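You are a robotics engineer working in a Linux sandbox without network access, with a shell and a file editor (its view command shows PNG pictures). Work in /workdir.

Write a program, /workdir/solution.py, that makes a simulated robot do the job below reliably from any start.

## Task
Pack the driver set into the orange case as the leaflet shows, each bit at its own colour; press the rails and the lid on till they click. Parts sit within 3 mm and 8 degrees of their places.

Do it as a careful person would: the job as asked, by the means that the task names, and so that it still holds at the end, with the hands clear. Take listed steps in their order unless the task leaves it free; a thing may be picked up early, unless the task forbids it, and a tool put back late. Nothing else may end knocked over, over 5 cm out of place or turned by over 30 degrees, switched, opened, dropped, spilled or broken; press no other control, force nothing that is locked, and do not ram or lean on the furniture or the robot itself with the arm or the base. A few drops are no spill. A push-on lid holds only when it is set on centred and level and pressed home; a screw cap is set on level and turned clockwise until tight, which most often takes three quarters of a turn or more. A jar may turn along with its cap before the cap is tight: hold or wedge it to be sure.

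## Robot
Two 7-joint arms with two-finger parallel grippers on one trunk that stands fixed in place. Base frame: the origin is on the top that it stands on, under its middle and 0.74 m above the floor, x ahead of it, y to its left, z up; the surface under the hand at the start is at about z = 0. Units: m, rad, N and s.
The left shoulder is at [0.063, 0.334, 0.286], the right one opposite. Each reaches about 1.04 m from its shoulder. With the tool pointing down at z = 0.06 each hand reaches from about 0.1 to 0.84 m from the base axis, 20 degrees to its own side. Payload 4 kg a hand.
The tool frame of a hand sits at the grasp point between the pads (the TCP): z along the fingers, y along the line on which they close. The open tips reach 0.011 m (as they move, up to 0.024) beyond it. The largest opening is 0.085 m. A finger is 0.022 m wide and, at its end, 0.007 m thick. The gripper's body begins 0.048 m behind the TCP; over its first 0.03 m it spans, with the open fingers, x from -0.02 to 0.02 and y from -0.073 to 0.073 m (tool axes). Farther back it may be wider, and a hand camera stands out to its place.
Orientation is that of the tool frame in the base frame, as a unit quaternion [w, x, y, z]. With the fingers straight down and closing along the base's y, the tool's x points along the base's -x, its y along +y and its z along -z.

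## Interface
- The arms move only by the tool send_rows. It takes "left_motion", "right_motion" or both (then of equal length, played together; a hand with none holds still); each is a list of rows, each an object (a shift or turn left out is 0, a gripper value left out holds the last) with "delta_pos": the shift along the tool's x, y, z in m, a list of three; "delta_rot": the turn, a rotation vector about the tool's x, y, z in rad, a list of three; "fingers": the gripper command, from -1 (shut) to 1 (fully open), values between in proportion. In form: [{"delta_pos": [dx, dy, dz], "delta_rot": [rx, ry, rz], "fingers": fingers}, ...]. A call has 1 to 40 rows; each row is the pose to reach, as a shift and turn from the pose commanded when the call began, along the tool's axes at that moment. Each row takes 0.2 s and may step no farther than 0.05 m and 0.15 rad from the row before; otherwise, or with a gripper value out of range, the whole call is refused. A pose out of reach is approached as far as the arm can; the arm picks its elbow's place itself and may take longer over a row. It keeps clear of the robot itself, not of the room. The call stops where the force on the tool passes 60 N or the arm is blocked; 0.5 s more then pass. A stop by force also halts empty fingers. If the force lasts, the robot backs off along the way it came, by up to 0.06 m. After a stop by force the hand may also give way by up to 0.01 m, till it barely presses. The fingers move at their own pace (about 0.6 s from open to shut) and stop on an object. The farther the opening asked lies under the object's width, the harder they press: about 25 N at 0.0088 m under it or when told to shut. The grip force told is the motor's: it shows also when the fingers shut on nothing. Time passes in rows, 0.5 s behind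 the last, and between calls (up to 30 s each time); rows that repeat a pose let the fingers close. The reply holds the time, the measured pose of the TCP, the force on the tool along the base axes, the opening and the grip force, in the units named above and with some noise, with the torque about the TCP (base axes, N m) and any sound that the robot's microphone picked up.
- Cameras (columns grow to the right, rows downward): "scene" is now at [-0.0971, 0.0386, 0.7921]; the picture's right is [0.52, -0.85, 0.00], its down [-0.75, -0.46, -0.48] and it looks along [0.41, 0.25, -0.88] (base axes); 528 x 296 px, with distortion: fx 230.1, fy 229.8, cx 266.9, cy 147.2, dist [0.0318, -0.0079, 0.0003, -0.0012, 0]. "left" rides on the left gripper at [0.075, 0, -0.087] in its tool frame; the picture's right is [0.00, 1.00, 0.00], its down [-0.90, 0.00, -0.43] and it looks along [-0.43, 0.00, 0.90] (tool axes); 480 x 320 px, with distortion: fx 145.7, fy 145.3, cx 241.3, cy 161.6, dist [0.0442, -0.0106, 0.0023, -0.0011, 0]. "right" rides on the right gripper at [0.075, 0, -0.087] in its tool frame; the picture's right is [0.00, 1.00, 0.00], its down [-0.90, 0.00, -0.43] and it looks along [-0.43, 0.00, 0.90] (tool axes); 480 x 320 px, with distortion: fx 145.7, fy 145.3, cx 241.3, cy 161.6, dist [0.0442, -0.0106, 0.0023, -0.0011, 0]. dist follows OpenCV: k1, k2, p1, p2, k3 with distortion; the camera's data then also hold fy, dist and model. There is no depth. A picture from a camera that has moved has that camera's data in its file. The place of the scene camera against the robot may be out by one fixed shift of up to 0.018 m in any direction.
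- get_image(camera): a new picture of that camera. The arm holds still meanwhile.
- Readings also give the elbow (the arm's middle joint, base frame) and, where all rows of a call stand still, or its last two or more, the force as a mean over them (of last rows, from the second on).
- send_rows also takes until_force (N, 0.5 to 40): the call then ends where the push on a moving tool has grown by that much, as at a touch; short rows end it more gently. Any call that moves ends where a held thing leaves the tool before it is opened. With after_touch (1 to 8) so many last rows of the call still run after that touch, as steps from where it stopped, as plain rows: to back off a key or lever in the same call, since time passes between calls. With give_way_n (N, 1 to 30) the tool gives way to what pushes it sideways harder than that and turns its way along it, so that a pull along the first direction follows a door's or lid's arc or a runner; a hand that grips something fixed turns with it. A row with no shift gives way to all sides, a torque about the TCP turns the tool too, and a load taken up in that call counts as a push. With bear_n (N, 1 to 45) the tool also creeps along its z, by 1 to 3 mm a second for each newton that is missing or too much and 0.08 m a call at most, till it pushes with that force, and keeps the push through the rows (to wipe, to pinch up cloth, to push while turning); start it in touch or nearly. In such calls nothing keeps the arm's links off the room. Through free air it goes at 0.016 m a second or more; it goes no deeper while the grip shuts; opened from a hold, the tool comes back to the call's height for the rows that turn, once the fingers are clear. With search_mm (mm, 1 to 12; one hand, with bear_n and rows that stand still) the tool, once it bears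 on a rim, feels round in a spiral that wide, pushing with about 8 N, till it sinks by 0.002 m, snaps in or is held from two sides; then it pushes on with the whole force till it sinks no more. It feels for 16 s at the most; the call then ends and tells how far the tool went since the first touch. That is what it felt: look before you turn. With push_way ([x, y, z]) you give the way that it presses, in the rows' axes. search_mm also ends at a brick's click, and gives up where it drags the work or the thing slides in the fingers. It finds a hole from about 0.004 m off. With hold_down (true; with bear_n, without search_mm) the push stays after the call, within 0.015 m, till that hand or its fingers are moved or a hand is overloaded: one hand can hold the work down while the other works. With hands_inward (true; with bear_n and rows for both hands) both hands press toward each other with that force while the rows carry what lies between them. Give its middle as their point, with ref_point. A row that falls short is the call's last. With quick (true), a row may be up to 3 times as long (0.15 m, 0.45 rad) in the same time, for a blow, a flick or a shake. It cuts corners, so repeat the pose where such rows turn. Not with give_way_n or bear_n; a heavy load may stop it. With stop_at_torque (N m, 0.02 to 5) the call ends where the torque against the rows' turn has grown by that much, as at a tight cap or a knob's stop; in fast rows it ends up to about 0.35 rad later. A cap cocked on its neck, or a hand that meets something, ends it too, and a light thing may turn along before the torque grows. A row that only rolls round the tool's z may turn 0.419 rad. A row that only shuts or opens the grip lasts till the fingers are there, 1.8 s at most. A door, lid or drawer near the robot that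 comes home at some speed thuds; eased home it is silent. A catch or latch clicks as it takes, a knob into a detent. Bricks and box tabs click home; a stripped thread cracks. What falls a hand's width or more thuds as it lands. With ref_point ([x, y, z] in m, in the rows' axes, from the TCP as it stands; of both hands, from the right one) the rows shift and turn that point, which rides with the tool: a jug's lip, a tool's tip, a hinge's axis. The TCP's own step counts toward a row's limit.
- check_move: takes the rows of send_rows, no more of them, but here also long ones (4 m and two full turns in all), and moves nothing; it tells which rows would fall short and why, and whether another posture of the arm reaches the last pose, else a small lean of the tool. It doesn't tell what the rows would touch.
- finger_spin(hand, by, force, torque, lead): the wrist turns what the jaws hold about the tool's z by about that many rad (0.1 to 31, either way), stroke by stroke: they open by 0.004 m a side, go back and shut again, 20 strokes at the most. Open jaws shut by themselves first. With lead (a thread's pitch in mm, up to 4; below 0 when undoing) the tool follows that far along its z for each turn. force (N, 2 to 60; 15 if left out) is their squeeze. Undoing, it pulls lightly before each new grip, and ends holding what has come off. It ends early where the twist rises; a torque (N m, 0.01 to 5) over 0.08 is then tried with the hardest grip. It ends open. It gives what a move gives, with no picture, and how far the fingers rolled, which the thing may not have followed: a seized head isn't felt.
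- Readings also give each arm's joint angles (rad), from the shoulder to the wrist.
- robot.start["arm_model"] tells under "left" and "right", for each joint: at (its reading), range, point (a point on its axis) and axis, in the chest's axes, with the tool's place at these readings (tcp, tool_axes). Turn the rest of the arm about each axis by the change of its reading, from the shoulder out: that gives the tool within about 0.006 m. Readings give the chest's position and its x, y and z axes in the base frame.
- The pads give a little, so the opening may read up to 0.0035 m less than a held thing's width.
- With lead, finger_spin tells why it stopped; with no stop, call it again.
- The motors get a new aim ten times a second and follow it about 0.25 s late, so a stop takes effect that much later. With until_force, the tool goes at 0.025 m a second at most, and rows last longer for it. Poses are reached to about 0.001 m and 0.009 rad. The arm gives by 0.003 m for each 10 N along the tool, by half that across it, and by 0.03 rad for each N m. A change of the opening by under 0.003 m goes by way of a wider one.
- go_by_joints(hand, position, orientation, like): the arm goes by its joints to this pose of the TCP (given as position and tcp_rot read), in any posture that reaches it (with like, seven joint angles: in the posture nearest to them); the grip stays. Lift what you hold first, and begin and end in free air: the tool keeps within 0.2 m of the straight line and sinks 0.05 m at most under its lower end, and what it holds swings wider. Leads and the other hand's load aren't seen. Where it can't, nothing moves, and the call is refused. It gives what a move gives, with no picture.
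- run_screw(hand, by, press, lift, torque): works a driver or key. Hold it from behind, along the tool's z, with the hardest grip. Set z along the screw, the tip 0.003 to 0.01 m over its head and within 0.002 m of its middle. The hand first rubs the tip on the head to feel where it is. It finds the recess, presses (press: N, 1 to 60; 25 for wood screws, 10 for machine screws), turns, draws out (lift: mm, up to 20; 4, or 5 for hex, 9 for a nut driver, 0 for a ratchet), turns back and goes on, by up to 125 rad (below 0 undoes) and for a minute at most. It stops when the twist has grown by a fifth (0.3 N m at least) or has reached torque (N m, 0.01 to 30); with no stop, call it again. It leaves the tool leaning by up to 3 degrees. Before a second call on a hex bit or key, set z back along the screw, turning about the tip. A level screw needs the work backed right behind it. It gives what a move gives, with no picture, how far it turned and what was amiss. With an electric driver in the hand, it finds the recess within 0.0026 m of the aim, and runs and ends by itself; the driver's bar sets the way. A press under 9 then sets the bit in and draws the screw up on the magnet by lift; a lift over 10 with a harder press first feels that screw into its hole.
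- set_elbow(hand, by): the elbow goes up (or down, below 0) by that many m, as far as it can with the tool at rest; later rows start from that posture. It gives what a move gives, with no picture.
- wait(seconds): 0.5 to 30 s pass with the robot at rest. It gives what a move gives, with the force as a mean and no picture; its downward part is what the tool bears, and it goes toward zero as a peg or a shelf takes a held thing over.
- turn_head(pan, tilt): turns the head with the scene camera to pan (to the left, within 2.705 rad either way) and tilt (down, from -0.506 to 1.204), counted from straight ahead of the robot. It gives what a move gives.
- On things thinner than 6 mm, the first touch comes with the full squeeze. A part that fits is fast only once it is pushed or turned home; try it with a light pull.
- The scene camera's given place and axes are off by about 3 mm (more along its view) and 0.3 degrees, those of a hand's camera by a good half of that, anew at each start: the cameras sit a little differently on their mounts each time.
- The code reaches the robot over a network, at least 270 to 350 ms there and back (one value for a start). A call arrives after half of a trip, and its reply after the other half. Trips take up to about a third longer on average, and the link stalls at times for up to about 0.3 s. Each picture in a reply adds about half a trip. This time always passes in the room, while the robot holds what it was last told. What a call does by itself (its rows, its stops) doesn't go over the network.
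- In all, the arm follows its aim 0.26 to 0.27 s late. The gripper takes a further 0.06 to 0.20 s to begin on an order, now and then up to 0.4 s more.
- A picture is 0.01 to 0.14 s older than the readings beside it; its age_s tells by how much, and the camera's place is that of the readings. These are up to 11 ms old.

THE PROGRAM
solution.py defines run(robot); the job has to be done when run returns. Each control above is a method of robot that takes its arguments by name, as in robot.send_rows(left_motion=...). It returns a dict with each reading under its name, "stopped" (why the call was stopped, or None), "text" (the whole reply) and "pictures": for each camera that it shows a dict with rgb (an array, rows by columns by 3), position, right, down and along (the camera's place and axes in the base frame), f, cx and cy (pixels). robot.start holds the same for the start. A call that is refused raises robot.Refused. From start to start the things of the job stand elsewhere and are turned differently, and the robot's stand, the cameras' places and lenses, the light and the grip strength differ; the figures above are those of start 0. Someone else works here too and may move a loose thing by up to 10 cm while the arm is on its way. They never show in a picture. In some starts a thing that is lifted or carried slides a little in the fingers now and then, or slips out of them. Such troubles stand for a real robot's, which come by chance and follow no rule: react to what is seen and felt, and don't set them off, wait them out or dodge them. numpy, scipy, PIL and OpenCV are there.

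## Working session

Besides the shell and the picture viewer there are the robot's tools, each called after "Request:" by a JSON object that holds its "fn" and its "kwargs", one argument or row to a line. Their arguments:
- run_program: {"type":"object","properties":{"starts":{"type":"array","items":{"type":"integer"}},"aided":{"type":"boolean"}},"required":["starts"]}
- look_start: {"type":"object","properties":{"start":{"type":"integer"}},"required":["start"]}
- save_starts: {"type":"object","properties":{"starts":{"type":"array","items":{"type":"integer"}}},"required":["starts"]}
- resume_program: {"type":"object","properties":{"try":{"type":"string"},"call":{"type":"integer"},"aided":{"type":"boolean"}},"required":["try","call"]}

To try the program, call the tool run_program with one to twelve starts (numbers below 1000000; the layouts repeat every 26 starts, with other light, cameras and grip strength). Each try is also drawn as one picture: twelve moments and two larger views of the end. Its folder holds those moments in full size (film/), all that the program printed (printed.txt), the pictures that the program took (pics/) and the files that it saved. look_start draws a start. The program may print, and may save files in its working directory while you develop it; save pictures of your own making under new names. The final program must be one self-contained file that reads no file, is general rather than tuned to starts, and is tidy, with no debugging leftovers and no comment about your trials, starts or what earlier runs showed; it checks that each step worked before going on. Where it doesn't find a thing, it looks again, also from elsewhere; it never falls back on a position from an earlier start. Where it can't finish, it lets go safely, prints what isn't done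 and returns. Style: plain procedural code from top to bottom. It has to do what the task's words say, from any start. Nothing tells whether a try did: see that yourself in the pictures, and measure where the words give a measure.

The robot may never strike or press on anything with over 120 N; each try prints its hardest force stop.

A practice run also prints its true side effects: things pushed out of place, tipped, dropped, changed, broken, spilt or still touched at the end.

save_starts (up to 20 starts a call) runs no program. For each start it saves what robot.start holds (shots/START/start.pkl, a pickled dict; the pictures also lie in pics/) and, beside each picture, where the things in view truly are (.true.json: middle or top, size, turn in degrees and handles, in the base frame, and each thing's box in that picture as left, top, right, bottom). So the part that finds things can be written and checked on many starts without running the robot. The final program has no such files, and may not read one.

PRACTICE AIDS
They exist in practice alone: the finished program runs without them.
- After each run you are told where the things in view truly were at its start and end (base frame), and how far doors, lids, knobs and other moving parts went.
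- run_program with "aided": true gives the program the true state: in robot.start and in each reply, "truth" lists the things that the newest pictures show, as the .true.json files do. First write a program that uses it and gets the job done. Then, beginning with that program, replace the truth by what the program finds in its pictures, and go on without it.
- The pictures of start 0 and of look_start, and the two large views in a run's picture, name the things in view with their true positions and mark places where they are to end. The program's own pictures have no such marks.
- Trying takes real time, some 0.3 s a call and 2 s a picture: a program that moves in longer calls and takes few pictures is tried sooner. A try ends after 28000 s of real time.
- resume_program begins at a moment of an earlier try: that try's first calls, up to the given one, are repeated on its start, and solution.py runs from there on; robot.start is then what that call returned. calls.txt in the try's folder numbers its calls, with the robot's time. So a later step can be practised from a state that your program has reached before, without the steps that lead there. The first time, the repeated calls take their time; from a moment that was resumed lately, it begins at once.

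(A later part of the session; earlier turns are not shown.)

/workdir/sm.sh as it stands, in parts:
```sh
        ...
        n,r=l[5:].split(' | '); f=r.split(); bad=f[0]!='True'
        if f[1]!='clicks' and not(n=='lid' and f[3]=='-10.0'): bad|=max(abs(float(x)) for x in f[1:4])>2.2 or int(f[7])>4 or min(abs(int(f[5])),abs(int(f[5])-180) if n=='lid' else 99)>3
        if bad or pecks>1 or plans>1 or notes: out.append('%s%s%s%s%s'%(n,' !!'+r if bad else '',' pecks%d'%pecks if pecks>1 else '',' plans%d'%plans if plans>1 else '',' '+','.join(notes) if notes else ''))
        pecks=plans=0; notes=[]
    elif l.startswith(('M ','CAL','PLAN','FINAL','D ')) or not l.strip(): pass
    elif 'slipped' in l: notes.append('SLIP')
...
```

Request:
{"fn": "run_program", "kwargs": {
  "starts": [4,5,6,7,11,12,13,18],
  "aided": true
}}

```text
start 4: the program ran to its end; ended at 2844 s after 1288 calls; force stops 2, the hardest at 76 N; side effects: none; picture: runs/016_start4/film.png
truly, at the start (base frame, m): orange driver case middle [0.306, -0.002, 0.01], turned -85.0 degrees; red collar bit middle [0.402, -0.276, 0.033], turned -96.0 degrees; orange collar bit middle [0.41, -0.199, 0.033], turned -96.0 degrees; yellow collar bit middle [0.397, -0.328, 0.033], turned -96.0 degrees; green collar bit middle [0.415, -0.147, 0.033], turned -96.0 degrees; blue collar bit middle [0.407, -0.224, 0.033], turned -96.0 degrees; purple collar bit middle [0.399, -0.302, 0.033], turned -96.0 degrees; white collar bit middle [0.413, -0.173, 0.033], turned -96.0 degrees; pink collar bit middle [0.405, -0.25, 0.033], turned -96.0 degrees; eight millimetre socket middle [0.489, -0.287, 0.014], turned -141.0 degrees; ten millimetre socket middle [0.286, -0.165, 0.014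], turned -111.0 degrees; twelve millimetre socket middle [0.437, 0.017, 0.014], turned -46.0 degrees; fourteen millimetre socket middle [0.186, -0.237, 0.014], turned -175.0 degrees; seventeen millimetre socket middle [0.386, -0.448, 0.014], turned 31.0 degrees; extension bar middle [0.234, -0.239, 0.027], turned -100.0 degrees; ratchet middle [0.122, 0.107, 0.012], turned 7.0 degrees
truly, at the end (base frame, m): orange driver case middle [0.123, -0.502, 0.01], turned -115.0 degrees; red collar bit middle [0.445, -0.261, 0.006], turned -86.0 degrees; yellow collar bit middle [0.352, -0.164, 0.006], turned -73.0 degrees; purple collar bit middle [0.402, -0.379, 0.025], turned -102.0 degrees; pink collar bit middle [0.497, -0.263, 0.033], turned -78.0 degrees; ten millimetre socket middle [0.136, -0.624, 0.014], turned 99.0 degrees; twelve millimetre socket middle [0.444, -0.031, 0.009], turned -92.0 degrees; fourteen millimetre socket middle [0.048, -0.587, 0.014], turned -103.0 degrees; seventeen millimetre socket middle [0.387, -0.449, 0.014], turned 33.0 degrees; extension bar middle [0.097, -0.625, 0.007], turned -114.0 degrees; ratchet middle [0.106, -0.494, 0.026], turned -115.0 degrees; teal bit driver middle [-0.003, -0.073, 0.011], turned 81.0 degrees; long bit rail middle [0.109, 0.226, 0.01], turned 144.0 degrees; short bit rail middle [0.148, -0.576, 0.021], turned -115.0 degrees; clear case lid middle [0.149, -0.027, 0.046], turned -23.0 degrees; burnt lamp module middle [0.24, -0.664, 0.012], turned -90.0 degrees

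start 5: the program ran to its end; ended at 1326 s after 655 calls; force stops 0; side effects: none; picture: runs/016_start5/film.png
truly, at the start (base frame, m): orange driver case middle [0.354, 0.159, 0.01], turned -92.0 degrees; red collar bit middle [0.425, -0.187, 0.033], turned -94.0 degrees; orange collar bit middle [0.431, -0.109, 0.033], turned -94.0 degrees; yellow collar bit middle [0.422, -0.239, 0.033], turned -94.0 degrees; green collar bit middle [0.434, -0.057, 0.033], turned -94.0 degrees; blue collar bit middle [0.429, -0.135, 0.033], turned -94.0 degrees; purple collar bit middle [0.424, -0.213, 0.033], turned -94.0 degrees; white collar bit middle [0.432, -0.083, 0.033], turned -94.0 degrees; pink collar bit middle [0.427, -0.161, 0.033], turned -94.0 degrees; eight millimetre socket middle [0.329, 0.022, 0.014], turned -176.0 degrees; ten millimetre socket middle [0.199, -0.179, 0.014], turned 122.0 degrees; twelve millimetre socket middle [0.492, 0.163, 0.014], turned 137.0 degrees; fourteen millimetre socket middle [0.316, -0.148, 0.014], turned 106.0 degrees; seventeen millimetre socket middle [0.38, 0.005, 0.014], turned -44.0 degrees; extension bar middle [0.252, -0.122, 0.027], turned -80.0 degrees; ratchet middle [0.222, -0.028, 0.012], turned 176.0 degrees
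truly, at the end (base frame, m): orange driver case middle [0.354, 0.159, 0.01], turned -92.0 degrees; red collar bit middle [0.43, -0.055, 0.043], turned -94.0 degrees; orange collar bit middle [0.411, 0.033, 0.006], turned -169.0 degrees; yellow collar bit middle [0.422, -0.24, 0.033], turned -95.0 degrees; ten millimetre socket middle [0.209, -0.104, 0.008], turned 141.0 degrees; twelve millimetre socket middle [0.52, -0.141, 0.014], turned 80.0 degrees; fourteen millimetre socket middle [0.316, -0.149, 0.014], turned 107.0 degrees; seventeen millimetre socket middle [0.369, 0.117, 0.024], turned -41.0 degrees; extension bar middle [0.31, 0.014, 0.007], turned 176.0 degrees; ratchet middle [0.221, -0.027, 0.012], turned 177.0 degrees; teal bit driver middle [0.172, 0.174, 0.011], turned 69.0 degrees; long bit rail middle [0.409, 0.193, 0.021], turned -92.0 degrees; short bit rail middle [0.406, 0.101, 0.021], turned -92.0 degrees; clear case lid middle [0.418, 0.425, 0.046], turned -85.0 degrees; long torch body middle [0.37, -0.634, 0.066], turned -90.0 degrees; burnt lamp module middle [0.29, -0.514, 0.012], turned -90.0 degrees

start 6: the program ran to its end; ended at 999 s after 468 calls; force stops 0; side effects: none; picture: runs/016_start6/film.png
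truly, at the start (base frame, m): orange driver case middle [0.375, 0.167, 0.01], turned -88.0 degrees; red collar bit middle [0.425, -0.148, 0.033], turned -89.0 degrees; orange collar bit middle [0.424, -0.07, 0.033], turned -89.0 degrees; yellow collar bit middle [0.427, -0.2, 0.033], turned -89.0 degrees; green collar bit middle [0.422, -0.018, 0.033], turned -89.0 degrees; blue collar bit middle [0.424, -0.096, 0.033], turned -89.0 degrees; purple collar bit middle [0.426, -0.174, 0.033], turned -89.0 degrees; white collar bit middle [0.423, -0.044, 0.033], turned -89.0 degrees; pink collar bit middle [0.425, -0.122, 0.033], turned -89.0 degrees; eight millimetre socket middle [0.348, -0.194, 0.014], turned -144.0 degrees; ten millimetre socket middle [0.287, -0.108, 0.014], turned 144.0 degrees; twelve millimetre socket middle [0.112, 0.039, 0.014], turned 25.0 degrees; fourteen millimetre socket middle [0.267, -0.012, 0.014], turned 1.0 degrees; seventeen millimetre socket middle [0.422, 0.032, 0.014], turned -116.0 degrees; extension bar middle [0.284, -0.155, 0.027], turned -59.0 degrees; ratchet middle [0.089, -0.152, 0.012], turned -168.0 degrees
truly, at the end (base frame, m): orange driver case middle [0.375, 0.167, 0.01], turned -88.0 degrees; red collar bit middle [0.425, -0.134, 0.043], turned -90.0 degrees; eight millimetre socket middle [0.329, -0.102, 0.006], turned -15.0 degrees; ten millimetre socket middle [0.39, 0.217, 0.024], turned -155.0 degrees; twelve millimetre socket middle [0.391, 0.19, 0.024], turned 54.0 degrees; fourteen millimetre socket middle [0.391, 0.16, 0.024], turned -27.0 degrees; seventeen millimetre socket middle [0.414, 0.054, 0.014], turned -115.0 degrees; extension bar middle [0.317, -0.161, 0.007], turned -106.0 degrees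; ratchet middle [0.185, -0.057, 0.012], turned -146.0 degrees; teal bit driver middle [0.212, 0.02, 0.011], turned 3.0 degrees; long bit rail middle [0.428, 0.205, 0.021], turned -88.0 degrees; short bit rail middle [0.431, 0.113, 0.021], turned -88.0 degrees; clear case lid middle [0.404, 0.417, 0.046], turned -80.0 degrees; long torch body middle [0.37, -0.634, 0.066], turned -90.0 degrees; burnt lamp module middle [0.29, -0.514, 0.012], turned -90.0 degrees

start 7: the program ran to its end; ended at 1099 s after 521 calls; force stops 0; side effects: none; picture: runs/016_start7/film.png
truly, at the start (base frame, m): orange driver case middle [0.364, 0.249, 0.01], turned -78.0 degrees; red collar bit middle [0.475, -0.034, 0.033], turned -90.0 degrees; orange collar bit middle [0.475, 0.044, 0.033], turned -90.0 degrees; yellow collar bit middle [0.475, -0.086, 0.033], turned -90.0 degrees; green collar bit middle [0.475, 0.096, 0.033], turned -90.0 degrees; blue collar bit middle [0.475, 0.018, 0.033], turned -90.0 degrees; purple collar bit middle [0.475, -0.06, 0.033], turned -90.0 degrees; white collar bit middle [0.475, 0.07, 0.033], turned -90.0 degrees; pink collar bit middle [0.475, -0.008, 0.033], turned -90.0 degrees; eight millimetre socket middle [0.245, 0.351, 0.014], turned -41.0 degrees; ten millimetre socket middle [0.62, -0.108, 0.014], turned -1.0 degrees; twelve millimetre socket middle [0.205, -0.051, 0.014], turned -46.0 degrees; fourteen millimetre socket middle [0.323, -0.124, 0.014], turned -45.0 degrees; seventeen millimetre socket middle [0.12, 0.09, 0.014], turned -168.0 degrees; extension bar middle [0.35, 0.02, 0.027], turned -108.0 degrees; ratchet middle [0.587, -0.009, 0.012], turned -112.0 degrees
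truly, at the end (base frame, m): orange driver case middle [0.363, 0.249, 0.01], turned -78.0 degrees; green collar bit middle [0.473, 0.096, 0.033], turned -93.0 degrees; eight millimetre socket middle [0.256, 0.35, 0.006], turned -95.0 degrees; seventeen millimetre socket middle [0.214, 0.147, 0.012], turned 80.0 degrees; extension bar middle [0.337, -0.012, 0.007], turned 147.0 degrees; ratchet middle [0.514, 0.081, 0.012], turned -86.0 degrees; teal bit driver middle [0.088, 0.102, 0.011], turned -162.0 degrees; long bit rail middle [0.408, 0.296, 0.021], turned -77.0 degrees; short bit rail middle [0.428, 0.206, 0.021], turned -77.0 degrees; clear case lid middle [0.383, 0.554, 0.046], turned -86.0 degrees; long torch body middle [0.37, -0.534, 0.066], turned -90.0 degrees

start 11: the program ran to its end; ended at 1084 s after 535 calls; force stops 0; side effects: none; picture: runs/016_start11/film.png
truly, at the start (base frame, m): orange driver case middle [0.24, 0.149, 0.01], turned 97.0 degrees; red collar bit middle [0.484, -0.133, 0.033], turned -90.0 degrees; orange collar bit middle [0.483, -0.055, 0.033], turned -90.0 degrees; yellow collar bit middle [0.484, -0.185, 0.033], turned -90.0 degrees; green collar bit middle [0.483, -0.003, 0.033], turned -90.0 degrees; blue collar bit middle [0.483, -0.081, 0.033], turned -90.0 degrees; purple collar bit middle [0.484, -0.159, 0.033], turned -90.0 degrees; white collar bit middle [0.483, -0.029, 0.033], turned -90.0 degrees; pink collar bit middle [0.483, -0.107, 0.033], turned -90.0 degrees; eight millimetre socket middle [0.286, -0.061, 0.014], turned 47.0 degrees; ten millimetre socket middle [0.295, -0.277, 0.014], turned -119.0 degrees; twelve millimetre socket middle [0.277, -0.174, 0.014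], turned 55.0 degrees; fourteen millimetre socket middle [0.347, 0.01, 0.014], turned -141.0 degrees; seventeen millimetre socket middle [0.593, -0.118, 0.014], turned 49.0 degrees; extension bar middle [0.414, -0.118, 0.027], turned -64.0 degrees; ratchet middle [0.39, -0.274, 0.012], turned -108.0 degrees
truly, at the end (base frame, m): orange driver case middle [0.24, 0.149, 0.01], turned 97.0 degrees; yellow collar bit middle [0.191, 0.107, 0.045], turned -81.0 degrees; green collar bit middle [0.188, 0.127, 0.045], turned -82.0 degrees; white collar bit middle [0.18, 0.198, 0.045], turned -97.0 degrees; pink collar bit middle [0.178, 0.218, 0.045], turned -81.0 degrees; eight millimetre socket middle [0.234, 0.071, 0.024], turned 42.0 degrees; ten millimetre socket middle [0.23, 0.098, 0.024], turned -28.0 degrees; twelve millimetre socket middle [0.218, -0.043, 0.009], turned 152.0 degrees; fourteen millimetre socket middle [0.323, -0.009, 0.01], turned -175.0 degrees; seventeen millimetre socket middle [0.593, -0.117, 0.014], turned 49.0 degrees; extension bar middle [0.389, -0.079, 0.007], turned 38.0 degrees; ratchet middle [0.391, -0.269, 0.012], turned -108.0 degrees; teal bit driver middle [0.175, -0.049, 0.011], turned -114.0 degrees; long bit rail middle [0.191, 0.107, 0.021], turned 97.0 degrees; short bit rail middle [0.18, 0.198, 0.021], turned 97.0 degrees; clear case lid middle [0.392, 0.499, 0.046], turned 176.0 degrees

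start 12: the program ran to its end; ended at 1130 s after 555 calls; force stops 0; side effects: none; picture: runs/016_start12/film.png
truly, at the start (base frame, m): orange driver case middle [0.405, 0.152, 0.01], turned -99.0 degrees; red collar bit middle [0.442, -0.126, 0.033], turned -93.0 degrees; orange collar bit middle [0.446, -0.048, 0.033], turned -93.0 degrees; yellow collar bit middle [0.44, -0.178, 0.033], turned -93.0 degrees; green collar bit middle [0.448, 0.004, 0.033], turned -93.0 degrees; blue collar bit middle [0.445, -0.074, 0.033], turned -93.0 degrees; purple collar bit middle [0.441, -0.152, 0.033], turned -93.0 degrees; white collar bit middle [0.447, -0.022, 0.033], turned -93.0 degrees; pink collar bit middle [0.443, -0.1, 0.033], turned -93.0 degrees; eight millimetre socket middle [0.327, -0.064, 0.014], turned -161.0 degrees; ten millimetre socket middle [0.245, -0.04, 0.014], turned 105.0 degrees; twelve millimetre socket middle [0.283, -0.284, 0.014], turned -56.0 degrees; fourteen millimetre socket middle [0.213, -0.125, 0.014], turned -146.0 degrees; seventeen millimetre socket middle [0.373, -0.113, 0.014], turned -95.0 degrees; extension bar middle [0.29, -0.137, 0.027], turned -86.0 degrees; ratchet middle [0.1, 0.06, 0.012], turned 83.0 degrees
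truly, at the end (base frame, m): orange driver case middle [0.405, 0.152, 0.01], turned -99.0 degrees; red collar bit middle [0.464, 0.17, 0.038], turned 6.0 degrees; white collar bit middle [0.439, -0.018, 0.024], turned -20.0 degrees; ten millimetre socket middle [0.147, -0.095, 0.008], turned 42.0 degrees; twelve millimetre socket middle [0.147, -0.228, 0.009], turned 169.0 degrees; fourteen millimetre socket middle [0.42, 0.142, 0.024], turned -88.0 degrees; seventeen millimetre socket middle [0.374, -0.112, 0.014], turned -88.0 degrees; extension bar middle [0.323, -0.095, 0.007], turned 134.0 degrees; ratchet middle [0.387, 0.155, 0.026], turned -99.0 degrees; teal bit driver middle [0.354, 0.162, 0.025], turned -99.0 degrees; long bit rail middle [0.464, 0.18, 0.021], turned -99.0 degrees; short bit rail middle [0.45, 0.089, 0.021], turned -98.0 degrees; clear case lid middle [0.342, 0.39, 0.046], turned -59.0 degrees; long torch body middle [0.37, -0.634, 0.066], turned -90.0 degrees; burnt lamp module middle [0.29, -0.514, 0.012], turned -90.0 degrees

start 13: the program ran to its end; ended at 1050 s after 517 calls; force stops 0; side effects: none; picture: runs/016_start13/film.png
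truly, at the start (base frame, m): orange driver case middle [0.365, 0.145, 0.01], turned -89.0 degrees; red collar bit middle [0.506, -0.155, 0.033], turned -79.0 degrees; orange collar bit middle [0.491, -0.079, 0.033], turned -79.0 degrees; yellow collar bit middle [0.515, -0.206, 0.033], turned -79.0 degrees; green collar bit middle [0.481, -0.028, 0.033], turned -79.0 degrees; blue collar bit middle [0.496, -0.104, 0.033], turned -79.0 degrees; purple collar bit middle [0.51, -0.181, 0.033], turned -79.0 degrees; white collar bit middle [0.486, -0.053, 0.033], turned -79.0 degrees; pink collar bit middle [0.501, -0.13, 0.033], turned -79.0 degrees; eight millimetre socket middle [0.303, -0.306, 0.014], turned 52.0 degrees; ten millimetre socket middle [0.355, -0.074, 0.014], turned 88.0 degrees; twelve millimetre socket middle [0.44, -0.309, 0.014], turned -46.0 degrees; fourteen millimetre socket middle [0.271, -0.175, 0.014], turned -78.0 degrees; seventeen millimetre socket middle [0.145, -0.015, 0.014], turned 144.0 degrees; extension bar middle [0.307, -0.222, 0.027], turned -118.0 degrees; ratchet middle [0.412, -0.086, 0.012], turned -105.0 degrees
truly, at the end (base frame, m): orange driver case middle [0.365, 0.145, 0.01], turned -89.0 degrees; red collar bit middle [0.436, -0.07, 0.006], turned 23.0 degrees; orange collar bit middle [0.472, 0.052, 0.006], turned 3.0 degrees; yellow collar bit middle [0.515, -0.207, 0.033], turned -80.0 degrees; ten millimetre socket middle [0.332, -0.068, 0.008], turned 64.0 degrees; fourteen millimetre socket middle [0.381, 0.136, 0.024], turned -116.0 degrees; seventeen millimetre socket middle [0.188, 0.051, 0.014], turned 158.0 degrees; extension bar middle [0.336, -0.241, 0.007], turned -120.0 degrees; ratchet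 middle [0.414, -0.067, 0.012], turned -100.0 degrees; teal bit driver middle [0.226, -0.03, 0.011], turned 87.0 degrees; long bit rail middle [0.181, 0.134, 0.011], turned -70.0 degrees; short bit rail middle [0.42, 0.09, 0.021], turned -89.0 degrees; clear case lid middle [0.305, 0.412, 0.046], turned 129.0 degrees; long torch body middle [0.32, -0.684, 0.066], turned -90.0 degrees; burnt lamp module middle [0.24, -0.564, 0.012], turned -90.0 degrees; torch head middle [0.29, -0.484, 0.028], turned -90.0 degrees

start 18: the program ran to its end; ended at 1023 s after 510 calls; force stops 0; side effects: none; picture: runs/016_start18/film.png
truly, at the start (base frame, m): orange driver case middle [0.383, 0.147, 0.01], turned -91.0 degrees; red collar bit middle [0.447, -0.172, 0.033], turned -104.0 degrees; orange collar bit middle [0.466, -0.096, 0.033], turned -104.0 degrees; yellow collar bit middle [0.435, -0.222, 0.033], turned -104.0 degrees; green collar bit middle [0.479, -0.046, 0.033], turned -104.0 degrees; blue collar bit middle [0.46, -0.122, 0.033], turned -104.0 degrees; purple collar bit middle [0.441, -0.197, 0.033], turned -104.0 degrees; white collar bit middle [0.472, -0.071, 0.033], turned -104.0 degrees; pink collar bit middle [0.454, -0.147, 0.033], turned -104.0 degrees; ten millimetre socket middle [0.281, -0.176, 0.014], turned -2.0 degrees; twelve millimetre socket middle [0.36, -0.071, 0.014], turned 55.0 degrees; fourteen millimetre socket middle [0.603, -0.141, 0.014], turned 171.0 degrees; seventeen millimetre socket middle [0.255, 0.259, 0.014], turned 28.0 degrees; extension bar middle [0.36, -0.217, 0.027], turned -125.0 degrees; ratchet middle [0.314, -0.046, 0.012], turned -88.0 degrees; teal bit driver middle [0.138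, 0.073, 0.011], turned 118.0 degrees
truly, at the end (base frame, m): orange driver case middle [0.383, 0.147, 0.01], turned -91.0 degrees; red collar bit middle [0.448, -0.159, 0.043], turned -103.0 degrees; orange collar bit middle [0.469, 0.045, 0.006], turned -34.0 degrees; yellow collar bit middle [0.436, -0.137, 0.043], turned -102.0 degrees; blue collar bit middle [0.457, -0.088, 0.043], turned -87.0 degrees; purple collar bit middle [0.441, -0.198, 0.033], turned -103.0 degrees; eight millimetre socket middle [0.172, -0.111, 0.006], turned 153.0 degrees; fourteen millimetre socket middle [0.603, -0.141, 0.014], turned 176.0 degrees; seventeen millimetre socket middle [0.437, 0.151, 0.025], turned 179.0 degrees; extension bar middle [0.37, -0.158, 0.007], turned 170.0 degrees; ratchet middle [0.315, -0.024, 0.012], turned -90.0 degrees; teal bit driver middle [0.331, 0.149, 0.025], turned -91.0 degrees; long bit rail middle [0.301, 0.387, 0.011], turned 69.0 degrees; short bit rail middle [0.397, 0.068, 0.031], turned -51.0 degrees; clear case lid middle [0.385, 0.252, 0.063], turned -89.0 degrees; long torch body middle [0.37, -0.634, 0.066], turned -90.0 degrees
```

```bash
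cd /workdir; cat > fell.py <<'P'
import re,glob,sys
for f in sorted(glob.glob('runs/%s*/printed.txt'%sys.argv[1])):
    out=[]; sh=''
    for l in open(f):
        if l.startswith('DROP'): sh=l.split('share ')[1][:4]
        if l.startswith('FELL'):
            m=re.match(r"FELL (.*?) (\{.*\}) in case frame \[(.*?)\] block \[?(.*?)\]? dist (\S+)",l)
            if not m: out.append(l[5:].split(' None')[0]+' LOST s'+sh); continue
            t=eval(m[2]); c=[float(x) for x in m[3].split()]; b=[float(x) for x in m[4].split()] if m[4]!='False' else [9,9]
            w='CASE(%d,%d)'%(c[0]*1000,c[1]*1000) if abs(c[0])<0.12 and abs(c[1])<0.095 else 'BLOCK(%d,%d)'%(b[0]*1000,b[1]*1000) if abs(b[0])<0.125 and abs(b[1])<0.045 else ''
            out.append('%s t%d z%d %s d%d'%(m[1].replace('socket ','s'),t['tilt'],t['foot_top_z'][0]*1000,w,float(m[5])*100))
    print(f.split('/')[1][4:],'; '.join(out).replace('  ',' '))
P
python fell.py 016; sed -i "s/if f\[1\]!='clicks'/if f[0]=='skipped': bad=False\n        if f[1]!='clicks'/" sm.sh; ./sm.sh 016 | sed 's/| [a-z 0-9]* \(thud,\)*SLIP //g' | cut -c1-900
```

```text
start11 ratchet t0 z0 d0; driver t0 z0 d1; s12 t90 z-2 d13; s14 t90 z-2 d14; s17 t0 z0 d0; extension t90 z-1 d0; red t0 z0 d7; orange t90 z-1 d3; blue t90 z-2 d4; purple t90 z-1 d4; lid t0 z0 d9
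start12 s8 t0 z0 d0; s10 t90 z-2 d11; s12 t90 z-3 d14; s17 t0 z0 d0; extension t90 z-1 d2; red t90 z30 CASE(-27,55) d5; yellow t0 z0 BLOCK(-93,34) d8; green t90 z-2 d10; blue t0 z8 BLOCK(14,1) d0; white t90 z16 BLOCK(68,9) d10; lid t0 z0 d8
start13 long rail t0 z0 d2; ratchet t0 z0 d7; driver t60 z-5 d9; s10 t90 z-1 d2; s17 t0 z0 d17; extension t90 z-2 d3; red t90 z-2 d7; orange t90 z-2 d2; yellow t0 z8 BLOCK(-90,0) d0; green t90 z-1 CASE(51,84) d4; blue t0 z18 BLOCK(30,0) d8; white t90 z-2 d6
start18 long rail t0 z0 d0; short rail LOST s1.00; ratchet t0 z0 d4; s8 t90 z-2 d8; s14 t0 z0 d0; extension t90 z0 d5; red t0 z18 BLOCK(-23,2) d5; orange t90 z-1 CASE(99,88) d6; yellow t0 z18 BLOCK(-5,19) d6; green t0 z8 BLOCK(92,0) d0; blue t0 z18 BLOCK(46,10) d8; purple t0 z8 BLOCK(-63,0) d0; lid t11 z0 CASE(-105,0) d5
start4 long rail t90 z0 d1; s12 t90 z-4 d9; red t90 z-1 BLOCK(53,44) d7; yellow t90 z-1 d6; blue t0 z8 BLOCK(-12,-4) d24
start5 ratchet t0 z0 d0; driver t180 z0 d10; s8 t0 z20 CASE(0,4) d7; s10 t90 z-3 d16; s14 t0 z0 d0; extension t90 z-2 d6; red t11 z17 BLOCK(93,6) d7; orange t90 z-2 d8; yellow t0 z8 BLOCK(-91,-2) d0; blue t0 z8 BLOCK(13,-1) d0; white t0 z8 BLOCK(64,-1) d0; lid t0 z0 d5
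start6 ratchet t0 z0 d9; driver t120 z-5 d5; s8 t90 z-1 d10; s17 t0 z0 CASE(114,35) d1; extension t90 z-3 d3; red t0 z18 BLOCK(-26,-1) d3; orange t0 z8 BLOCK(38,-1) d0; purple t0 z0 d7; lid t0 z0 d2
start7 ratchet t0 z0 BLOCK(74,-40) d6; driver t180 z0 d4; s8 t90 z-1 d10; s10 t90 z-1 d6; s17 t90 z-3 d17; extension t90 z-3 d3; red t90 z-1 d5; orange t105 z-6 BLOCK(123,33) d8; yellow t0 z8 BLOCK(-92,0) d0; green t0 z8 BLOCK(90,-1) d0; blue t7 z7 BLOCK(10,3) d0; lid t0 z0 d4
start11 off {} | DROP ratchet share 0.00 at [ 0.3905 -0.2733  0.0709] | FELL ratchet {'name': 'ratchet', 'centre': [0.391, -0.269, 0.012], 'size': [0.125, 0.025, 0.023], 'yaw': -108.0, 'tilt': 0, 'foot_top_z': [0.0, 0.023]} in case frame [-0.4327 -0.1003  0.012 ] block [- | DROP driver share 0.00 at [ 0.1847 -0.0501  0.0704] | FELL driver {'name': 'teal bit driver', 'centre': [0.175, -0.049, 0.011], 'size': [0.124, 0.025, 0.022], 'yaw': -114.0, 'tilt': 0, 'foot_top_z': [0.0, 0.022]} in case frame [-0.1888  0.0883  0.011 ] b | DROP socket 12 share 0.90 at [0.2314 0.0947 0.0962] | FELL socket 12 {'name': 'twelve millimetre socket', 'centre': [0.218, -0.043, 0.009], 'size': [0.017, 0.017, 0.027], 'yaw': 152.0, 'tilt': 90, 'foot_top_z': [-0.002, 0.02]} in case frame [-0.1883  0.0 | DROP socket 14 share 0.76 at [0.2533 0.1187 0.0978] | FELL socket 14 {'name': 'fourteen millimetre socket', 'ce
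start12 off {} | long rail pecks7 | DROP socket 8 share 0.00 at [ 0.3281 -0.0646  0.0755] | FELL socket 8 {'name': 'eight millimetre socket', 'centre': [0.328, -0.064, 0.014], 'size': [0.013, 0.013, 0.027], 'yaw': -170.0, 'tilt': 0, 'foot_top_z': [0.0, 0.027]} in case frame [ 0.2249 -0.0447  | DROP socket 10 share 0.00 at [ 0.2449 -0.0407  0.0762] | FELL socket 10 {'name': 'ten millimetre socket', 'centre': [0.147, -0.095, 0.008], 'size': [0.015, 0.015, 0.027], 'yaw': 42.0, 'tilt': 90, 'foot_top_z': [-0.002, 0.017]} in case frame [ 0.2822 -0.2192 | DROP socket 12 share 0.00 at [ 0.2819 -0.285   0.076 ] | FELL socket 12 {'name': 'twelve millimetre socket', 'centre': [0.147, -0.228, 0.009], 'size': [0.017, 0.017, 0.027], 'yaw': 169.0, 'tilt': 90, 'foot_top_z': [-0.003, 0.02]} in case frame [ 0.4137 -0.1 | DROP socket 17 share 0.00 at [ 0.3745 -0.1121  0.076 ] | FELL socket 17 {'name': 'sev
start13 off {} | DROP long rail share 0.13 at [0.207  0.139  0.0757] | FELL long rail {'name': 'long bit rail', 'centre': [0.181, 0.134, 0.011], 'size': [0.104, 0.02, 0.022], 'yaw': -70.0, 'tilt': 0, 'foot_top_z': [0.0, 0.022]} in case frame [ 0.007  -0.1839  0.011 ] blo | DROP ratchet share 0.37 at [ 0.3871 -0.0001  0.0904] | FELL ratchet {'name': 'ratchet', 'centre': [0.414, -0.067, 0.012], 'size': [0.125, 0.025, 0.023], 'yaw': -100.0, 'tilt': 0, 'foot_top_z': [0.0, 0.023]} in case frame [0.2124 0.0451 0.012 ] block [0.06 | DROP driver share 0.46 at [0.2729 0.0488 0.0702] | FELL driver {'name': 'teal bit driver', 'centre': [0.226, -0.03, 0.011], 'size': [0.124, 0.025, 0.022], 'yaw': 87.0, 'tilt': 60, 'foot_top_z': [-0.005, 0.028]} in case frame [ 0.1721 -0.1423  0.011 ]  | DROP socket 10 share 0.00 at [ 0.3545 -0.0751  0.1163] | FELL socket 10 {'name': 'ten millimetre socket', 'centre'
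start18 off {} | DROP long rail share 0.00 at [0.2971 0.3856 0.117 ] | FELL long rail {'name': 'long bit rail', 'centre': [0.301, 0.387, 0.011], 'size': [0.104, 0.02, 0.022], 'yaw': 69.0, 'tilt': 0, 'foot_top_z': [0.0, 0.022]} in case frame [-0.2388 -0.0869  0.011 ] bloc | DROP short rail share 1.00 at [0.4356 0.0891 0.0743] | FELL short rail None in case frame None block None  | DROP ratchet share 0.31 at [0.329  0.0144 0.0697] | FELL ratchet {'name': 'ratchet', 'centre': [0.315, -0.024, 0.012], 'size': [0.125, 0.025, 0.023], 'yaw': -90.0, 'tilt': 0, 'foot_top_z': [0.0, 0.023]} in case frame [ 0.1718 -0.0645  0.012 ] block [0. | DROP socket 8 share 0.18 at [ 0.2265 -0.0429  0.0761] | FELL socket 8 {'name': 'eight millimetre socket', 'centre': [0.172, -0.111, 0.006], 'size': [0.013, 0.013, 0.027], 'yaw': 153.0, 'tilt': 90, 'foot_top_z': [-0.002, 0.015]} in case frame [ 0.2623 -0.20 | DRO
start4 off {} | DROP long rail share 0.00 at [0.0995 0.2142 0.0767] | FELL long rail {'name': 'long bit rail', 'centre': [0.109, 0.226, 0.01], 'size': [0.104, 0.02, 0.022], 'yaw': 144.0, 'tilt': 90, 'foot_top_z': [0.0, 0.02]} in case frame [-0.245  -0.1756  0.01  ] bloc | driver !!False -232.0 -65.0 -14.0 yaw 180 tilt 0 clicks 1 t 675.2 call 238 SLIP | socket 8 !!False -116.5 297.7 -10.0 yaw 0 tilt 0 clicks 1 t 848.8 call 318 plans8 STOP@250,STOP@251 | socket 10 !!False 156.1 13.6 -10.0 yaw 0 tilt 0 clicks 1 t 1148.3 call 454 plans8 | DROP socket 12 share 0.63 at [0.3642 0.0179 0.0749] | FELL socket 12 {'name': 'twelve millimetre socket', 'centre': [0.444, -0.031, 0.009], 'size': [0.017, 0.017, 0.027], 'yaw': -92.0, 'tilt': 90, 'foot_top_z': [-0.004, 0.021]} in case frame [0.0416 0.13 | socket 14 !!False 100.7 -48.1 -10.0 yaw 0 tilt 0 clicks 1 t 1465.8 call 621 plans8 | solution.py:206: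 
start5 off {} | long rail pecks3 plans2 pop | DROP ratchet share 0.00 at [ 0.2224 -0.0271  0.0704] | FELL ratchet {'name': 'ratchet', 'centre': [0.221, -0.027, 0.012], 'size': [0.125, 0.025, 0.023], 'yaw': 177.0, 'tilt': 0, 'foot_top_z': [0.0, 0.023]} in case frame [ 0.1907 -0.1262  0.012 ] block [0. | DROP driver share 0.83 at [0.2754 0.1656 0.0722] | FELL driver {'name': 'teal bit driver', 'centre': [0.172, 0.174, 0.011], 'size': [0.124, 0.025, 0.022], 'yaw': 69.0, 'tilt': 180, 'foot_top_z': [0.0, 0.022]} in case frame [-0.0085 -0.1821  0.011 ] bl | DROP socket 8 share 1.00 at [0.3707 0.2353 0.0758] | FELL socket 8 {'name': 'eight millimetre socket', 'centre': [0.358, 0.16, 0.034], 'size': [0.013, 0.013, 0.027], 'yaw': -176.0, 'tilt': 0, 'foot_top_z': [0.02, 0.047]} in case frame [-0.0009  0.0043   | DROP socket 10 share 0.57 at [0.2964 0.0401 0.095 ] | FELL socket 10 {'name': 'ten mil
start6 off {} | long rail pecks5 | DROP ratchet share 0.54 at [0.2327 0.0199 0.07  ] | FELL ratchet {'name': 'ratchet', 'centre': [0.185, -0.057, 0.012], 'size': [0.125, 0.025, 0.023], 'yaw': -146.0, 'tilt': 0, 'foot_top_z': [0.0, 0.023]} in case frame [ 0.218  -0.1965  0.012 ] block [0 | DROP driver share 0.25 at [0.2234 0.0723 0.0707] | FELL driver {'name': 'teal bit driver', 'centre': [0.212, 0.02, 0.011], 'size': [0.124, 0.025, 0.022], 'yaw': 3.0, 'tilt': 120, 'foot_top_z': [-0.005, 0.028]} in case frame [ 0.1419 -0.1672  0.011 ] b | DROP socket 8 share 0.44 at [ 0.3662 -0.0024  0.076 ] | FELL socket 8 {'name': 'eight millimetre socket', 'centre': [0.329, -0.102, 0.006], 'size': [0.013, 0.013, 0.027], 'yaw': -15.0, 'tilt': 90, 'foot_top_z': [-0.001, 0.014]} in case frame [ 0.2674 -0.05 | DROP socket 17 share 0.41 at [0.4095 0.0704 0.0959] | FELL socket 17 {'name': 'seventeen millimet
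start7 solution.py:206: RuntimeWarning: invalid value encountered in cast | off {'lid': 60} | long rail pecks3 | DROP ratchet share 0.52 at [0.461  0.1235 0.1493] | FELL ratchet {'name': 'ratchet', 'centre': [0.514, 0.081, 0.012], 'size': [0.125, 0.025, 0.023], 'yaw': -86.0, 'tilt': 0, 'foot_top_z': [0.0, 0.023]} in case frame [0.1976 0.1104 0.012 ] block [ 0.074 | DROP driver share 0.00 at [0.1043 0.1413 0.0702] | FELL driver {'name': 'teal bit driver', 'centre': [0.088, 0.102, 0.011], 'size': [0.124, 0.025, 0.022], 'yaw': -162.0, 'tilt': 180, 'foot_top_z': [0.0, 0.022]} in case frame [ 0.0833 -0.3005  0.011 ]  | DROP socket 8 share 1.00 at [0.3619 0.3251 0.0775] | FELL socket 8 {'name': 'eight millimetre socket', 'centre': [0.256, 0.35, 0.006], 'size': [0.013, 0.013, 0.027], 'yaw': -95.0, 'tilt': 90, 'foot_top_z': [-0.001, 0.013]} in case frame [-0.1216 -0.082  | DROP socket 10 share 0
```

```bash
cd /workdir && grep -n "^PACK\|^PLAN\|^DROP\|force" runs/016_start4/printed.txt | grep -v touch | cut -c1-230 | sed 's/array//g; s/  */ /g' | head -70
```

```text
120:PLAN long rail ('right', 'pitch', [0.15, 0.15], 'cost', [0.3, 0.3], 'lift', [0.04, 0.04], ([0.0994, 0.2132, 0. , 2.3745]), ([0.3564, 0.039 , 0.01 , 4.8026]), 'upright', 'upright')
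133:DROP long rail share 0.00 at [0.0995 0.2142 0.0767]
153:PACK long rail | skipped clicks
157:PLAN short rail ('left', 'pitch', [-0.0, -0.0], 'cost', [0.0, 0.0], 'lift', [0.04, 0.04], ([ 0.3002, -0.3304, 0. , 2.3433]), ([ 0.3648, -0.0531, 0.01 , 4.8026]), 'upright', 'upright')
178:PACK short rail | True -0.1 0.3 0.0 yaw 0 tilt 0 clicks 1 t 470.5 call 146
183:PLAN ratchet ('right', 'pitch', [-0.0, -0.0], 'cost', [0.0, 0.0], 'lift', [0.04, 0.04], ([0.1216, 0.1065, 0. , 0.1135]), ([ 0.2873, -0.0038, 0.014 , 4.8024]), 'upright', 'upright')
201:PACK ratchet | True 0.3 -0.1 0.0 yaw 0 tilt 0 clicks 1 t 515.3 call 164
205:PLAN driver ('left', 'pitch', [-0.0, -0.0], 'cost', [0.0, 0.0], 'lift', [0.04, 0.06], ([ 0.1556, -0.1342, 0. , 1.1093]), ([ 0.2541, -0.0058, 0.014 , 4.8049]), 'upright', 'upright')
285:PACK driver | False -232.0 -65.0 -14.0 yaw 180 tilt 0 clicks 1 t 675.2 call 238
297:# 250 locate>find_upright>look_at>travel r 705.0 [0.4371, -0.2641, 0.187] [0.9, -2.0, 6.3] 0.0205 stops so far: 1, the hardest at 63 N | stopped (right hand): the force on the tool passed its limit at 63 N (the readings are fr
298:# 251 locate>find_upright>look_at>travel r 706.5 [0.4738, -0.2751, 0.1887] [0.0, 0.0, -1.6] 0.0328 stops so far: 2, the hardest at 76 N | stopped (right hand): the force on the tool passed its limit at 76 N (the readings are f
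302:PLAN socket 8 ('right', 'pitch', [-0.0, -0.0], 'cost', [0.0, 0.0], 'lift', [0.1, 0.06], ([ 0.5322, -0.284 , 0. , 5.1756]), ([0.3149, 0.0751, 0.01 , 4.8049]), 'upright', 'upright')
312:PLAN socket 8 ('right', 'pitch', [-0.0, -0.0], 'cost', [0.0, 0.0], 'lift', [0.04, 0.06], ([ 0.5318, -0.2841, 0. , 1.7722]), ([0.3149, 0.0751, 0.01 , 7.9465]), 'upright', 'upright')
327:PLAN socket 8 ('right', 'pitch', [-0.0, -0.0], 'cost', [0.0, 0.0], 'lift', [0.04, 0.06], ([ 0.5319, -0.2847, 0. , 0.725 ]), ([0.3149, 0.0751, 0.01 , 7.9465]), 'upright', 'upright')
339:PLAN socket 8 ('right', 'pitch', [-0.0, -0.0], 'cost', [0.2, 0.0], 'lift', [0.04, 0.06], ([ 0.532 , -0.2845, 0. , 1.2486]), ([0.3149, 0.0751, 0.01 , 7.9465]), 'upright', 'upright')
351:PLAN socket 8 ('right', 'pitch', [-0.0, -0.0], 'cost', [0.36, 0.0], 'lift', [0.1, 0.06], ([ 0.5321, -0.2845, 0. , 2.2958]), ([0.3149, 0.0751, 0.01 , 7.9465]), 'upright', 'upright')
361:PLAN socket 8 ('right', 'pitch', [-0.15, -0.15], 'cost', [0.58, 0.3], 'lift', [0.08, 0.06], ([ 0.5322, -0.2848, 0. , 3.6048]), ([0.3149, 0.0751, 0.01 , 4.8049]), 'upright', 'upright')
371:PLAN socket 8 ('right', 'pitch', [-0.0, -0.0], 'cost', [0.87, 0.0], 'lift', [0.1, 0.06], ([ 0.5326, -0.2844, 0. , 5.6992]), ([0.3149, 0.0751, 0.01 , 4.8049]), 'upright', 'upright')
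383:PLAN socket 8 ('right', 'pitch', [-0.0, -0.0], 'cost', [1.0, 0.0], 'lift', [0.1, 0.06], ([ 0.5317, -0.2843, 0. , 5.1756]), ([0.3149, 0.0751, 0.01 , 4.8049]), 'upright', 'upright')
390:PACK socket 8 | False -116.5 297.7 -10.0 yaw 0 tilt 0 clicks 1 t 848.8 call 318
481:PLAN socket 10 ('right', 'pitch', [-0.15, -0.15], 'cost', [0.3, 0.3], 'lift', [0.04, 0.06], ([ 0.1882, -0.5109, 0. , 4.3978]), ([0.3173, 0.0492, 0.01 , 4.8049]), 'upright', 'upright')
491:PLAN socket 10 ('right', 'pitch', [0.15, 0.15], 'cost', [0.3, 0.3], 'lift', [0.04, 0.06], ([ 0.1888, -0.5106, 0. , 3.3506]), ([0.3173, 0.0492, 0.01 , 4.8049]), 'upright', 'upright')
501:PLAN socket 10 ('right', 'pitch', [0.15, 0.15], 'cost', [0.3, 0.3], 'lift', [0.04, 0.06], ([ 0.1883, -0.5109, 0. , 2.3034]), ([0.3173, 0.0492, 0.01 , 4.8049]), 'upright', 'upright')
511:PLAN socket 10 ('right', 'pitch', [0.15, 0.15], 'cost', [0.3, 0.3], 'lift', [0.04, 0.06], ([ 0.1884, -0.5108, 0. , 1.7798]), ([0.3173, 0.0492, 0.01 , 7.9465]), 'upright', 'upright')
521:PLAN socket 10 ('right', 'pitch', [-0.15, -0.15], 'cost', [0.3, 0.3], 'lift', [0.04, 0.06], ([ 0.1877, -0.5106, 0. , 0.209 ]), ([0.3173, 0.0492, 0.01 , 7.9465]), 'upright', 'upright')
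531:PLAN socket 10 ('right', 'pitch', [-0.15, -0.15], 'cost', [0.3, 0.3], 'lift', [0.04, 0.06], ([ 0.1879, -0.5103, 0. , 5.9686]), ([0.3173, 0.0492, 0.01 , 7.9465]), 'upright', 'upright')
541:PLAN socket 10 ('right', 'pitch', [0.15, 0.15], 'cost', [0.3, 0.3], 'lift', [0.04, 0.06], ([ 0.1882, -0.5103, 0. , 1.2562]), ([0.3173, 0.0492, 0.01 , 7.9465]), 'upright', 'upright')
551:PLAN socket 10 ('right', 'pitch', [0.15, 0.15], 'cost', [0.46, 0.3], 'lift', [0.04, 0.06], ([ 0.1879, -0.5108, 0. , 2.827 ]), ([0.3173, 0.0492, 0.01 , 4.8049]), 'upright', 'upright')
558:PACK socket 10 | False 156.1 13.6 -10.0 yaw 0 tilt 0 clicks 1 t 1148.3 call 454
564:PLAN socket 12 ('right', 'pitch', [-0.0, -0.0], 'cost', [0.0, 0.0], 'lift', [0.04, 0.06], ([0.4366, 0.0171, 0. , 5.751 ]), ([0.3199, 0.0213, 0.01 , 4.8049]), 'upright', 'upright')
575:DROP socket 12 share 0.63 at [0.3642 0.0179 0.0749]
593:PACK socket 12 | skipped clicks
688:PLAN socket 14 ('right', 'pitch', [-0.0, -0.0], 'cost', [0.0, 0.0], 'lift', [0.04, 0.06], ([ 0.047 , -0.5868, 0. , 0.3025]), ([ 0.3227, -0.0085, 0.01 , 4.8049]), 'upright', 'upright')
698:PLAN socket 14 ('right', 'pitch', [-0.0, -0.0], 'cost', [0.0, 0.0], 'lift', [0.04, 0.06], ([ 0.0471, -0.5866, 0. , 3.9677]), ([ 0.3227, -0.0085, 0.01 , 4.8049]), 'upright', 'upright')
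708:PLAN socket 14 ('right', 'pitch', [-0.0, -0.0], 'cost', [0.0, 0.0], 'lift', [0.04, 0.06], ([ 0.0473, -0.5868, 0. , -0.2211]), ([ 0.3227, -0.0085, 0.01 , 7.9465]), 'upright', 'upright')
718:PLAN socket 14 ('right', 'pitch', [-0.0, -0.0], 'cost', [0.0, 0.0], 'lift', [0.04, 0.06], ([ 0.0476, -0.5864, 0. , 2.3969]), ([ 0.3227, -0.0085, 0.01 , 4.8049]), 'upright', 'upright')
728:PLAN socket 14 ('right', 'pitch', [-0.0, -0.0], 'cost', [0.0, 0.0], 'lift', [0.04, 0.06], ([ 0.0474, -0.5864, 0. , 5.0149]), ([ 0.3227, -0.0085, 0.01 , 7.9465]), 'upright', 'upright')
738:PLAN socket 14 ('right', 'pitch', [-0.0, -0.0], 'cost', [0.0, 0.0], 'lift', [0.04, 0.06], ([ 0.0475, -0.5863, 0. , 1.3497]), ([ 0.3227, -0.0085, 0.01 , 4.8049]), 'upright', 'upright')
748:PLAN socket 14 ('right', 'pitch', [-0.0, -0.0], 'cost', [0.0, 0.0], 'lift', [0.04, 0.06], ([ 0.047 , -0.5864, 0. , 1.8733]), ([ 0.3227, -0.0085, 0.01 , 4.8049]), 'upright', 'upright')
758:PLAN socket 14 ('right', 'pitch', [-0.0, -0.0], 'cost', [0.0, 0.0], 'lift', [0.04, 0.06], ([ 0.0477, -0.5867, 0. , 2.6587]), ([ 0.3227, -0.0085, 0.01 , 4.8049]), 'upright', 'upright')
765:PACK socket 14 | False 100.7 -48.1 -10.0 yaw 0 tilt 0 clicks 1 t 1465.8 call 621
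771:PLAN socket 17 ('right', 'pitch', [-0.0, -0.0], 'cost', [0.0, 0.0], 'lift', [0.04, 0.06], ([ 0.3857, -0.4478, 0. , 4.2377]), ([ 0.3257, -0.0414, 0.01 , 4.8049]), 'upright', 'upright')
850:PLAN socket 17 ('right', 'pitch', [0.15, 0.15], 'cost', [0.3, 0.3], 'lift', [0.04, 0.06], ([ 0.3869, -0.4487, 0. , 7.9028]), ([ 0.1202, -0.5464, 0.01 , 7.4236]), 'upright', 'upright')
977:PACK socket 17 | False -200.6 200.9 -10.0 yaw 0 tilt 0 clicks 1 t 1858.9 call 805
1074:PLAN extension ('right', 'pitch', [-0.0, -0.0], 'cost', [0.84, 0.0], 'lift', [0.08, 0.06], ([ 0.4899, -0.2361, 0. , 4.4506]), ([ 0.1064, -0.5764, 0.01 , 4.282 ]), 'upright', 'upright')
1086:PLAN extension ('right', 'pitch', [-0.0, -0.0], 'cost', [0.75, 0.0], 'lift', [0.08, 0.06], ([ 0.4901, -0.2382, 0. , 1.309 ]), ([ 0.1064, -0.5764, 0.01 , 7.4236]), 'upright', 'upright')
1096:PLAN extension ('right', 'pitch', [-0.0, -0.0], 'cost', [1.82, 0.0], 'lift', [0.08, 0.06], ([ 0.4898, -0.2365, 0. , 1.309 ]), ([ 0.1064, -0.5764, 0.01 , 7.4236]), 'upright', 'upright')
1106:PLAN extension ('right', 'pitch', [-0.0, -0.0], 'cost', [1.82, 0.0], 'lift', [0.08, 0.06], ([ 0.4898, -0.2364, 0. , 4.4506]), ([ 0.1064, -0.5764, 0.01 , 4.282 ]), 'upright', 'upright')
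1116:PLAN extension None
1117:PLAN extension ('left', 'pitch', [-0.0, -0.0], 'cost', [0.78, 0.0], 'lift', [0.08, 0.04], ([ 0.4905, -0.2379, 0. , 1.309 ]), ([ 0.32 , -0.1 , 0. , 0.5236]), 'upright', 'upright')
1131:PLAN extension ('right', 'pitch', [-0.0, -0.0], 'cost', [2.84, 0.0], 'lift', [0.08, 0.06], ([ 0.4899, -0.236 , 0. , 4.4506]), ([ 0.1064, -0.5764, 0.01 , 4.282 ]), 'upright', 'upright')
1143:PLAN extension None
1144:PLAN extension ('left', 'pitch', [-0.0, -0.0], 'cost', [0.75, 0.0], 'lift', [0.08, 0.04], ([ 0.4904, -0.2384, 0. , 4.4506]), ([ 0.32 , -0.1 , 0. , 3.6652]), 'upright', 'upright')
1158:PLAN extension None
1159:PLAN extension ('left', 'pitch', [-0.0, -0.0], 'cost', [1.76, 0.0], 'lift', [0.08, 0.04], ([ 0.4897, -0.2378, 0. , 4.4506]), ([ 0.32 , -0.1 , 0. , 3.6652]), 'upright', 'upright')
1166:PACK extension | False 48.5 12.4 -11.0 yaw 0 tilt 90 clicks 1 t 2206.0 call 959
1181:PLAN red None
1182:PLAN red ('right', 'pitch', [-0.0, -0.0], 'cost', [0.55, 0.0], 'lift', [0.08, 0.04], ([ 0.4988, -0.2885, 0.008 , 4.7298]), ([ 0.34 , -0.1 , 0. , 5.236]), 'upright', 'upright')
1194:DROP red share 0.50 at [ 0.4195 -0.1957 0.127 ]
1212:PACK red | skipped clicks
1268:PACK orange | False -358.9 150.6 -12.0 yaw 0 tilt 0 clicks 1 t 2381.3 call 1050
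1272:PLAN yellow None
1273:PLAN yellow ('right', 'pitch', [-0.0, -0.0], 'cost', [0.38, 0.0], 'lift', [0.08, 0.04], ([ 0.508 , -0.3378, 0.008 , 4.9416]), ([ 0.34, -0.1 , 0. , 0. ]), 'upright', 'upright')
1289:DROP yellow share 1.00 at [ 0.3393 -0.1021 0.1251]
1307:PACK yellow | skipped clicks
1311:PLAN green None
1312:PLAN green None
1313:PACK green | False -440.9 120.0 -12.0 yaw 0 tilt 0 clicks 1 t 2450.6 call 1084
1369:PLAN blue ('right', 'pitch', [-0.15, -0.15], 'cost', [0.76, 0.53], 'lift', [0.08, 0.04], ([ 0.5089, -0.3128, 0.008 , 4.9416]), ([ 0.1703, -0.5281, 0.02 , 4.282 ]), 'upright', 'upright')
1381:DROP blue share 0.51 at [ 0.3349 -0.4233 0.1251]
```

```bash
cd /workdir && sed -i "s/('M ','CAL','PLAN','FINAL','D ')/('M ','CAL','PLAN','FINAL','D ','DROP','FELL')/" sm.sh; sed -n '206,222p;283,299p' runs/016_start4/printed.txt | sed 's/, / /g; s/>glide//; s/locate>//; s/look_at>travel/L/; s/0\././g' | cut -c1-250 | grep -v "pic [0-9]*$"
```

```text
# 167 pick>travel>park r 528.0 [.0595 -.6802 .3199] [.0 .2 -.7] .0201 
# 168 pick>travel l 538.8 [.1499 -.1448 .0709] [.3 -.4 .8] .0259 
# 169 pick l 54.2 [.1499 -.1448 .0709] [.0 -.2 -.5] .0374 
M pick>still_there | driver | upright pic 53 score .49 shift .4 err -.1 1.0 .0 .9 tilt 0
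# 172 pick l 543.8 [.1518 -.1438 .0304] [-.6 .8 -.2] .0374 
# 173 pick l 545.0 [.1518 -.1438 .0307] [.5 -.6 .0] .0254 
# 174 pick l 547.2 [.1504 -.1442 .0713] [.0 -.2 -.4] .0 stopped in row 5 (left hand): the held thing left the tool
The driver has slipped out of the fingers.
# 175 glide l 548.6 [.1504 -.1442 .0712] [.5 .5 -.2] .0299 
# 176 inspect>L l 55.2 [.1195 -.198 .105] [.0 -.3 .0] .0299 
M inspect | driver | upright pic 54 score .07 shift 5.6 err -1.6 -3.4 .0 -9.0 tilt 0
# 178 survey>L l 561.0 [.3197 .1979 .1798] [1.0 -.6 -.2] .0299 
# 179 survey>L l 565.8 [.1261 -.1923 .1745] [-1.4 .9 .5] .0299 
# 181 survey>L l 568.1 [.1039 -.0276 .1918] [-.3 .8 .1] .0299 
M find_upright | driver | upright pic 82 score -.00 shift .4 err 4.5 -46.0 .0 157.4 tilt 0
PACK driver | False -232.0 -65.0 -14.0 yaw 180 tilt 0 clicks 1 t 675.2 call 238
# 239 inspect>L l 68.2 [.4484 -.2422 .1284] [-16.0 1.3 28.0] .0348 
M inspect | socket 8 | upright pic 83 score .03 shift 3.6 err -4.1 -3.6 .0 .0 tilt 0
# 241 survey>L>park l 685.8 [.3204 .1975 .1804] [-.3 -.3 -.8] .0299 
# 242 survey>L>park l 691.8 [.061 .6794 .3198] [.0 .5 -.7] .0299 
# 243 survey>L r 696.3 [.5435 -.4225 .1923] [-.6 -.6 .3] .0201 
# 246 survey>L r 699.7 [.3719 -.4229 .1919] [-.5 .0 -.3] .0201 
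# 248 survey>L r 702.5 [.3982 -.249 .1919] [.4 .6 -.6] .0201 
# 250 find_upright>L r 705.0 [.4371 -.2641 .187] [.9 -2.0 6.3] .0205 stops so far: 1 the hardest at 63 N | stopped (right hand): the force on the tool passed its limit at 63 N (the readings are from after the stop)
# 251 find_upright>L r 706.5 [.4738 -.2751 .1887] [.0 .0 -1.6] .0328 stops so far: 2 the hardest at 76 N | stopped (right hand): the force on the tool passed its limit at 76 N (the readings are from after the stop)
# 252 find_upright>L r 709.6 [.5632 -.3376 .1049] [-.2 .1 .9] .0364 stops so far: 2 the hardest at 76 N
```

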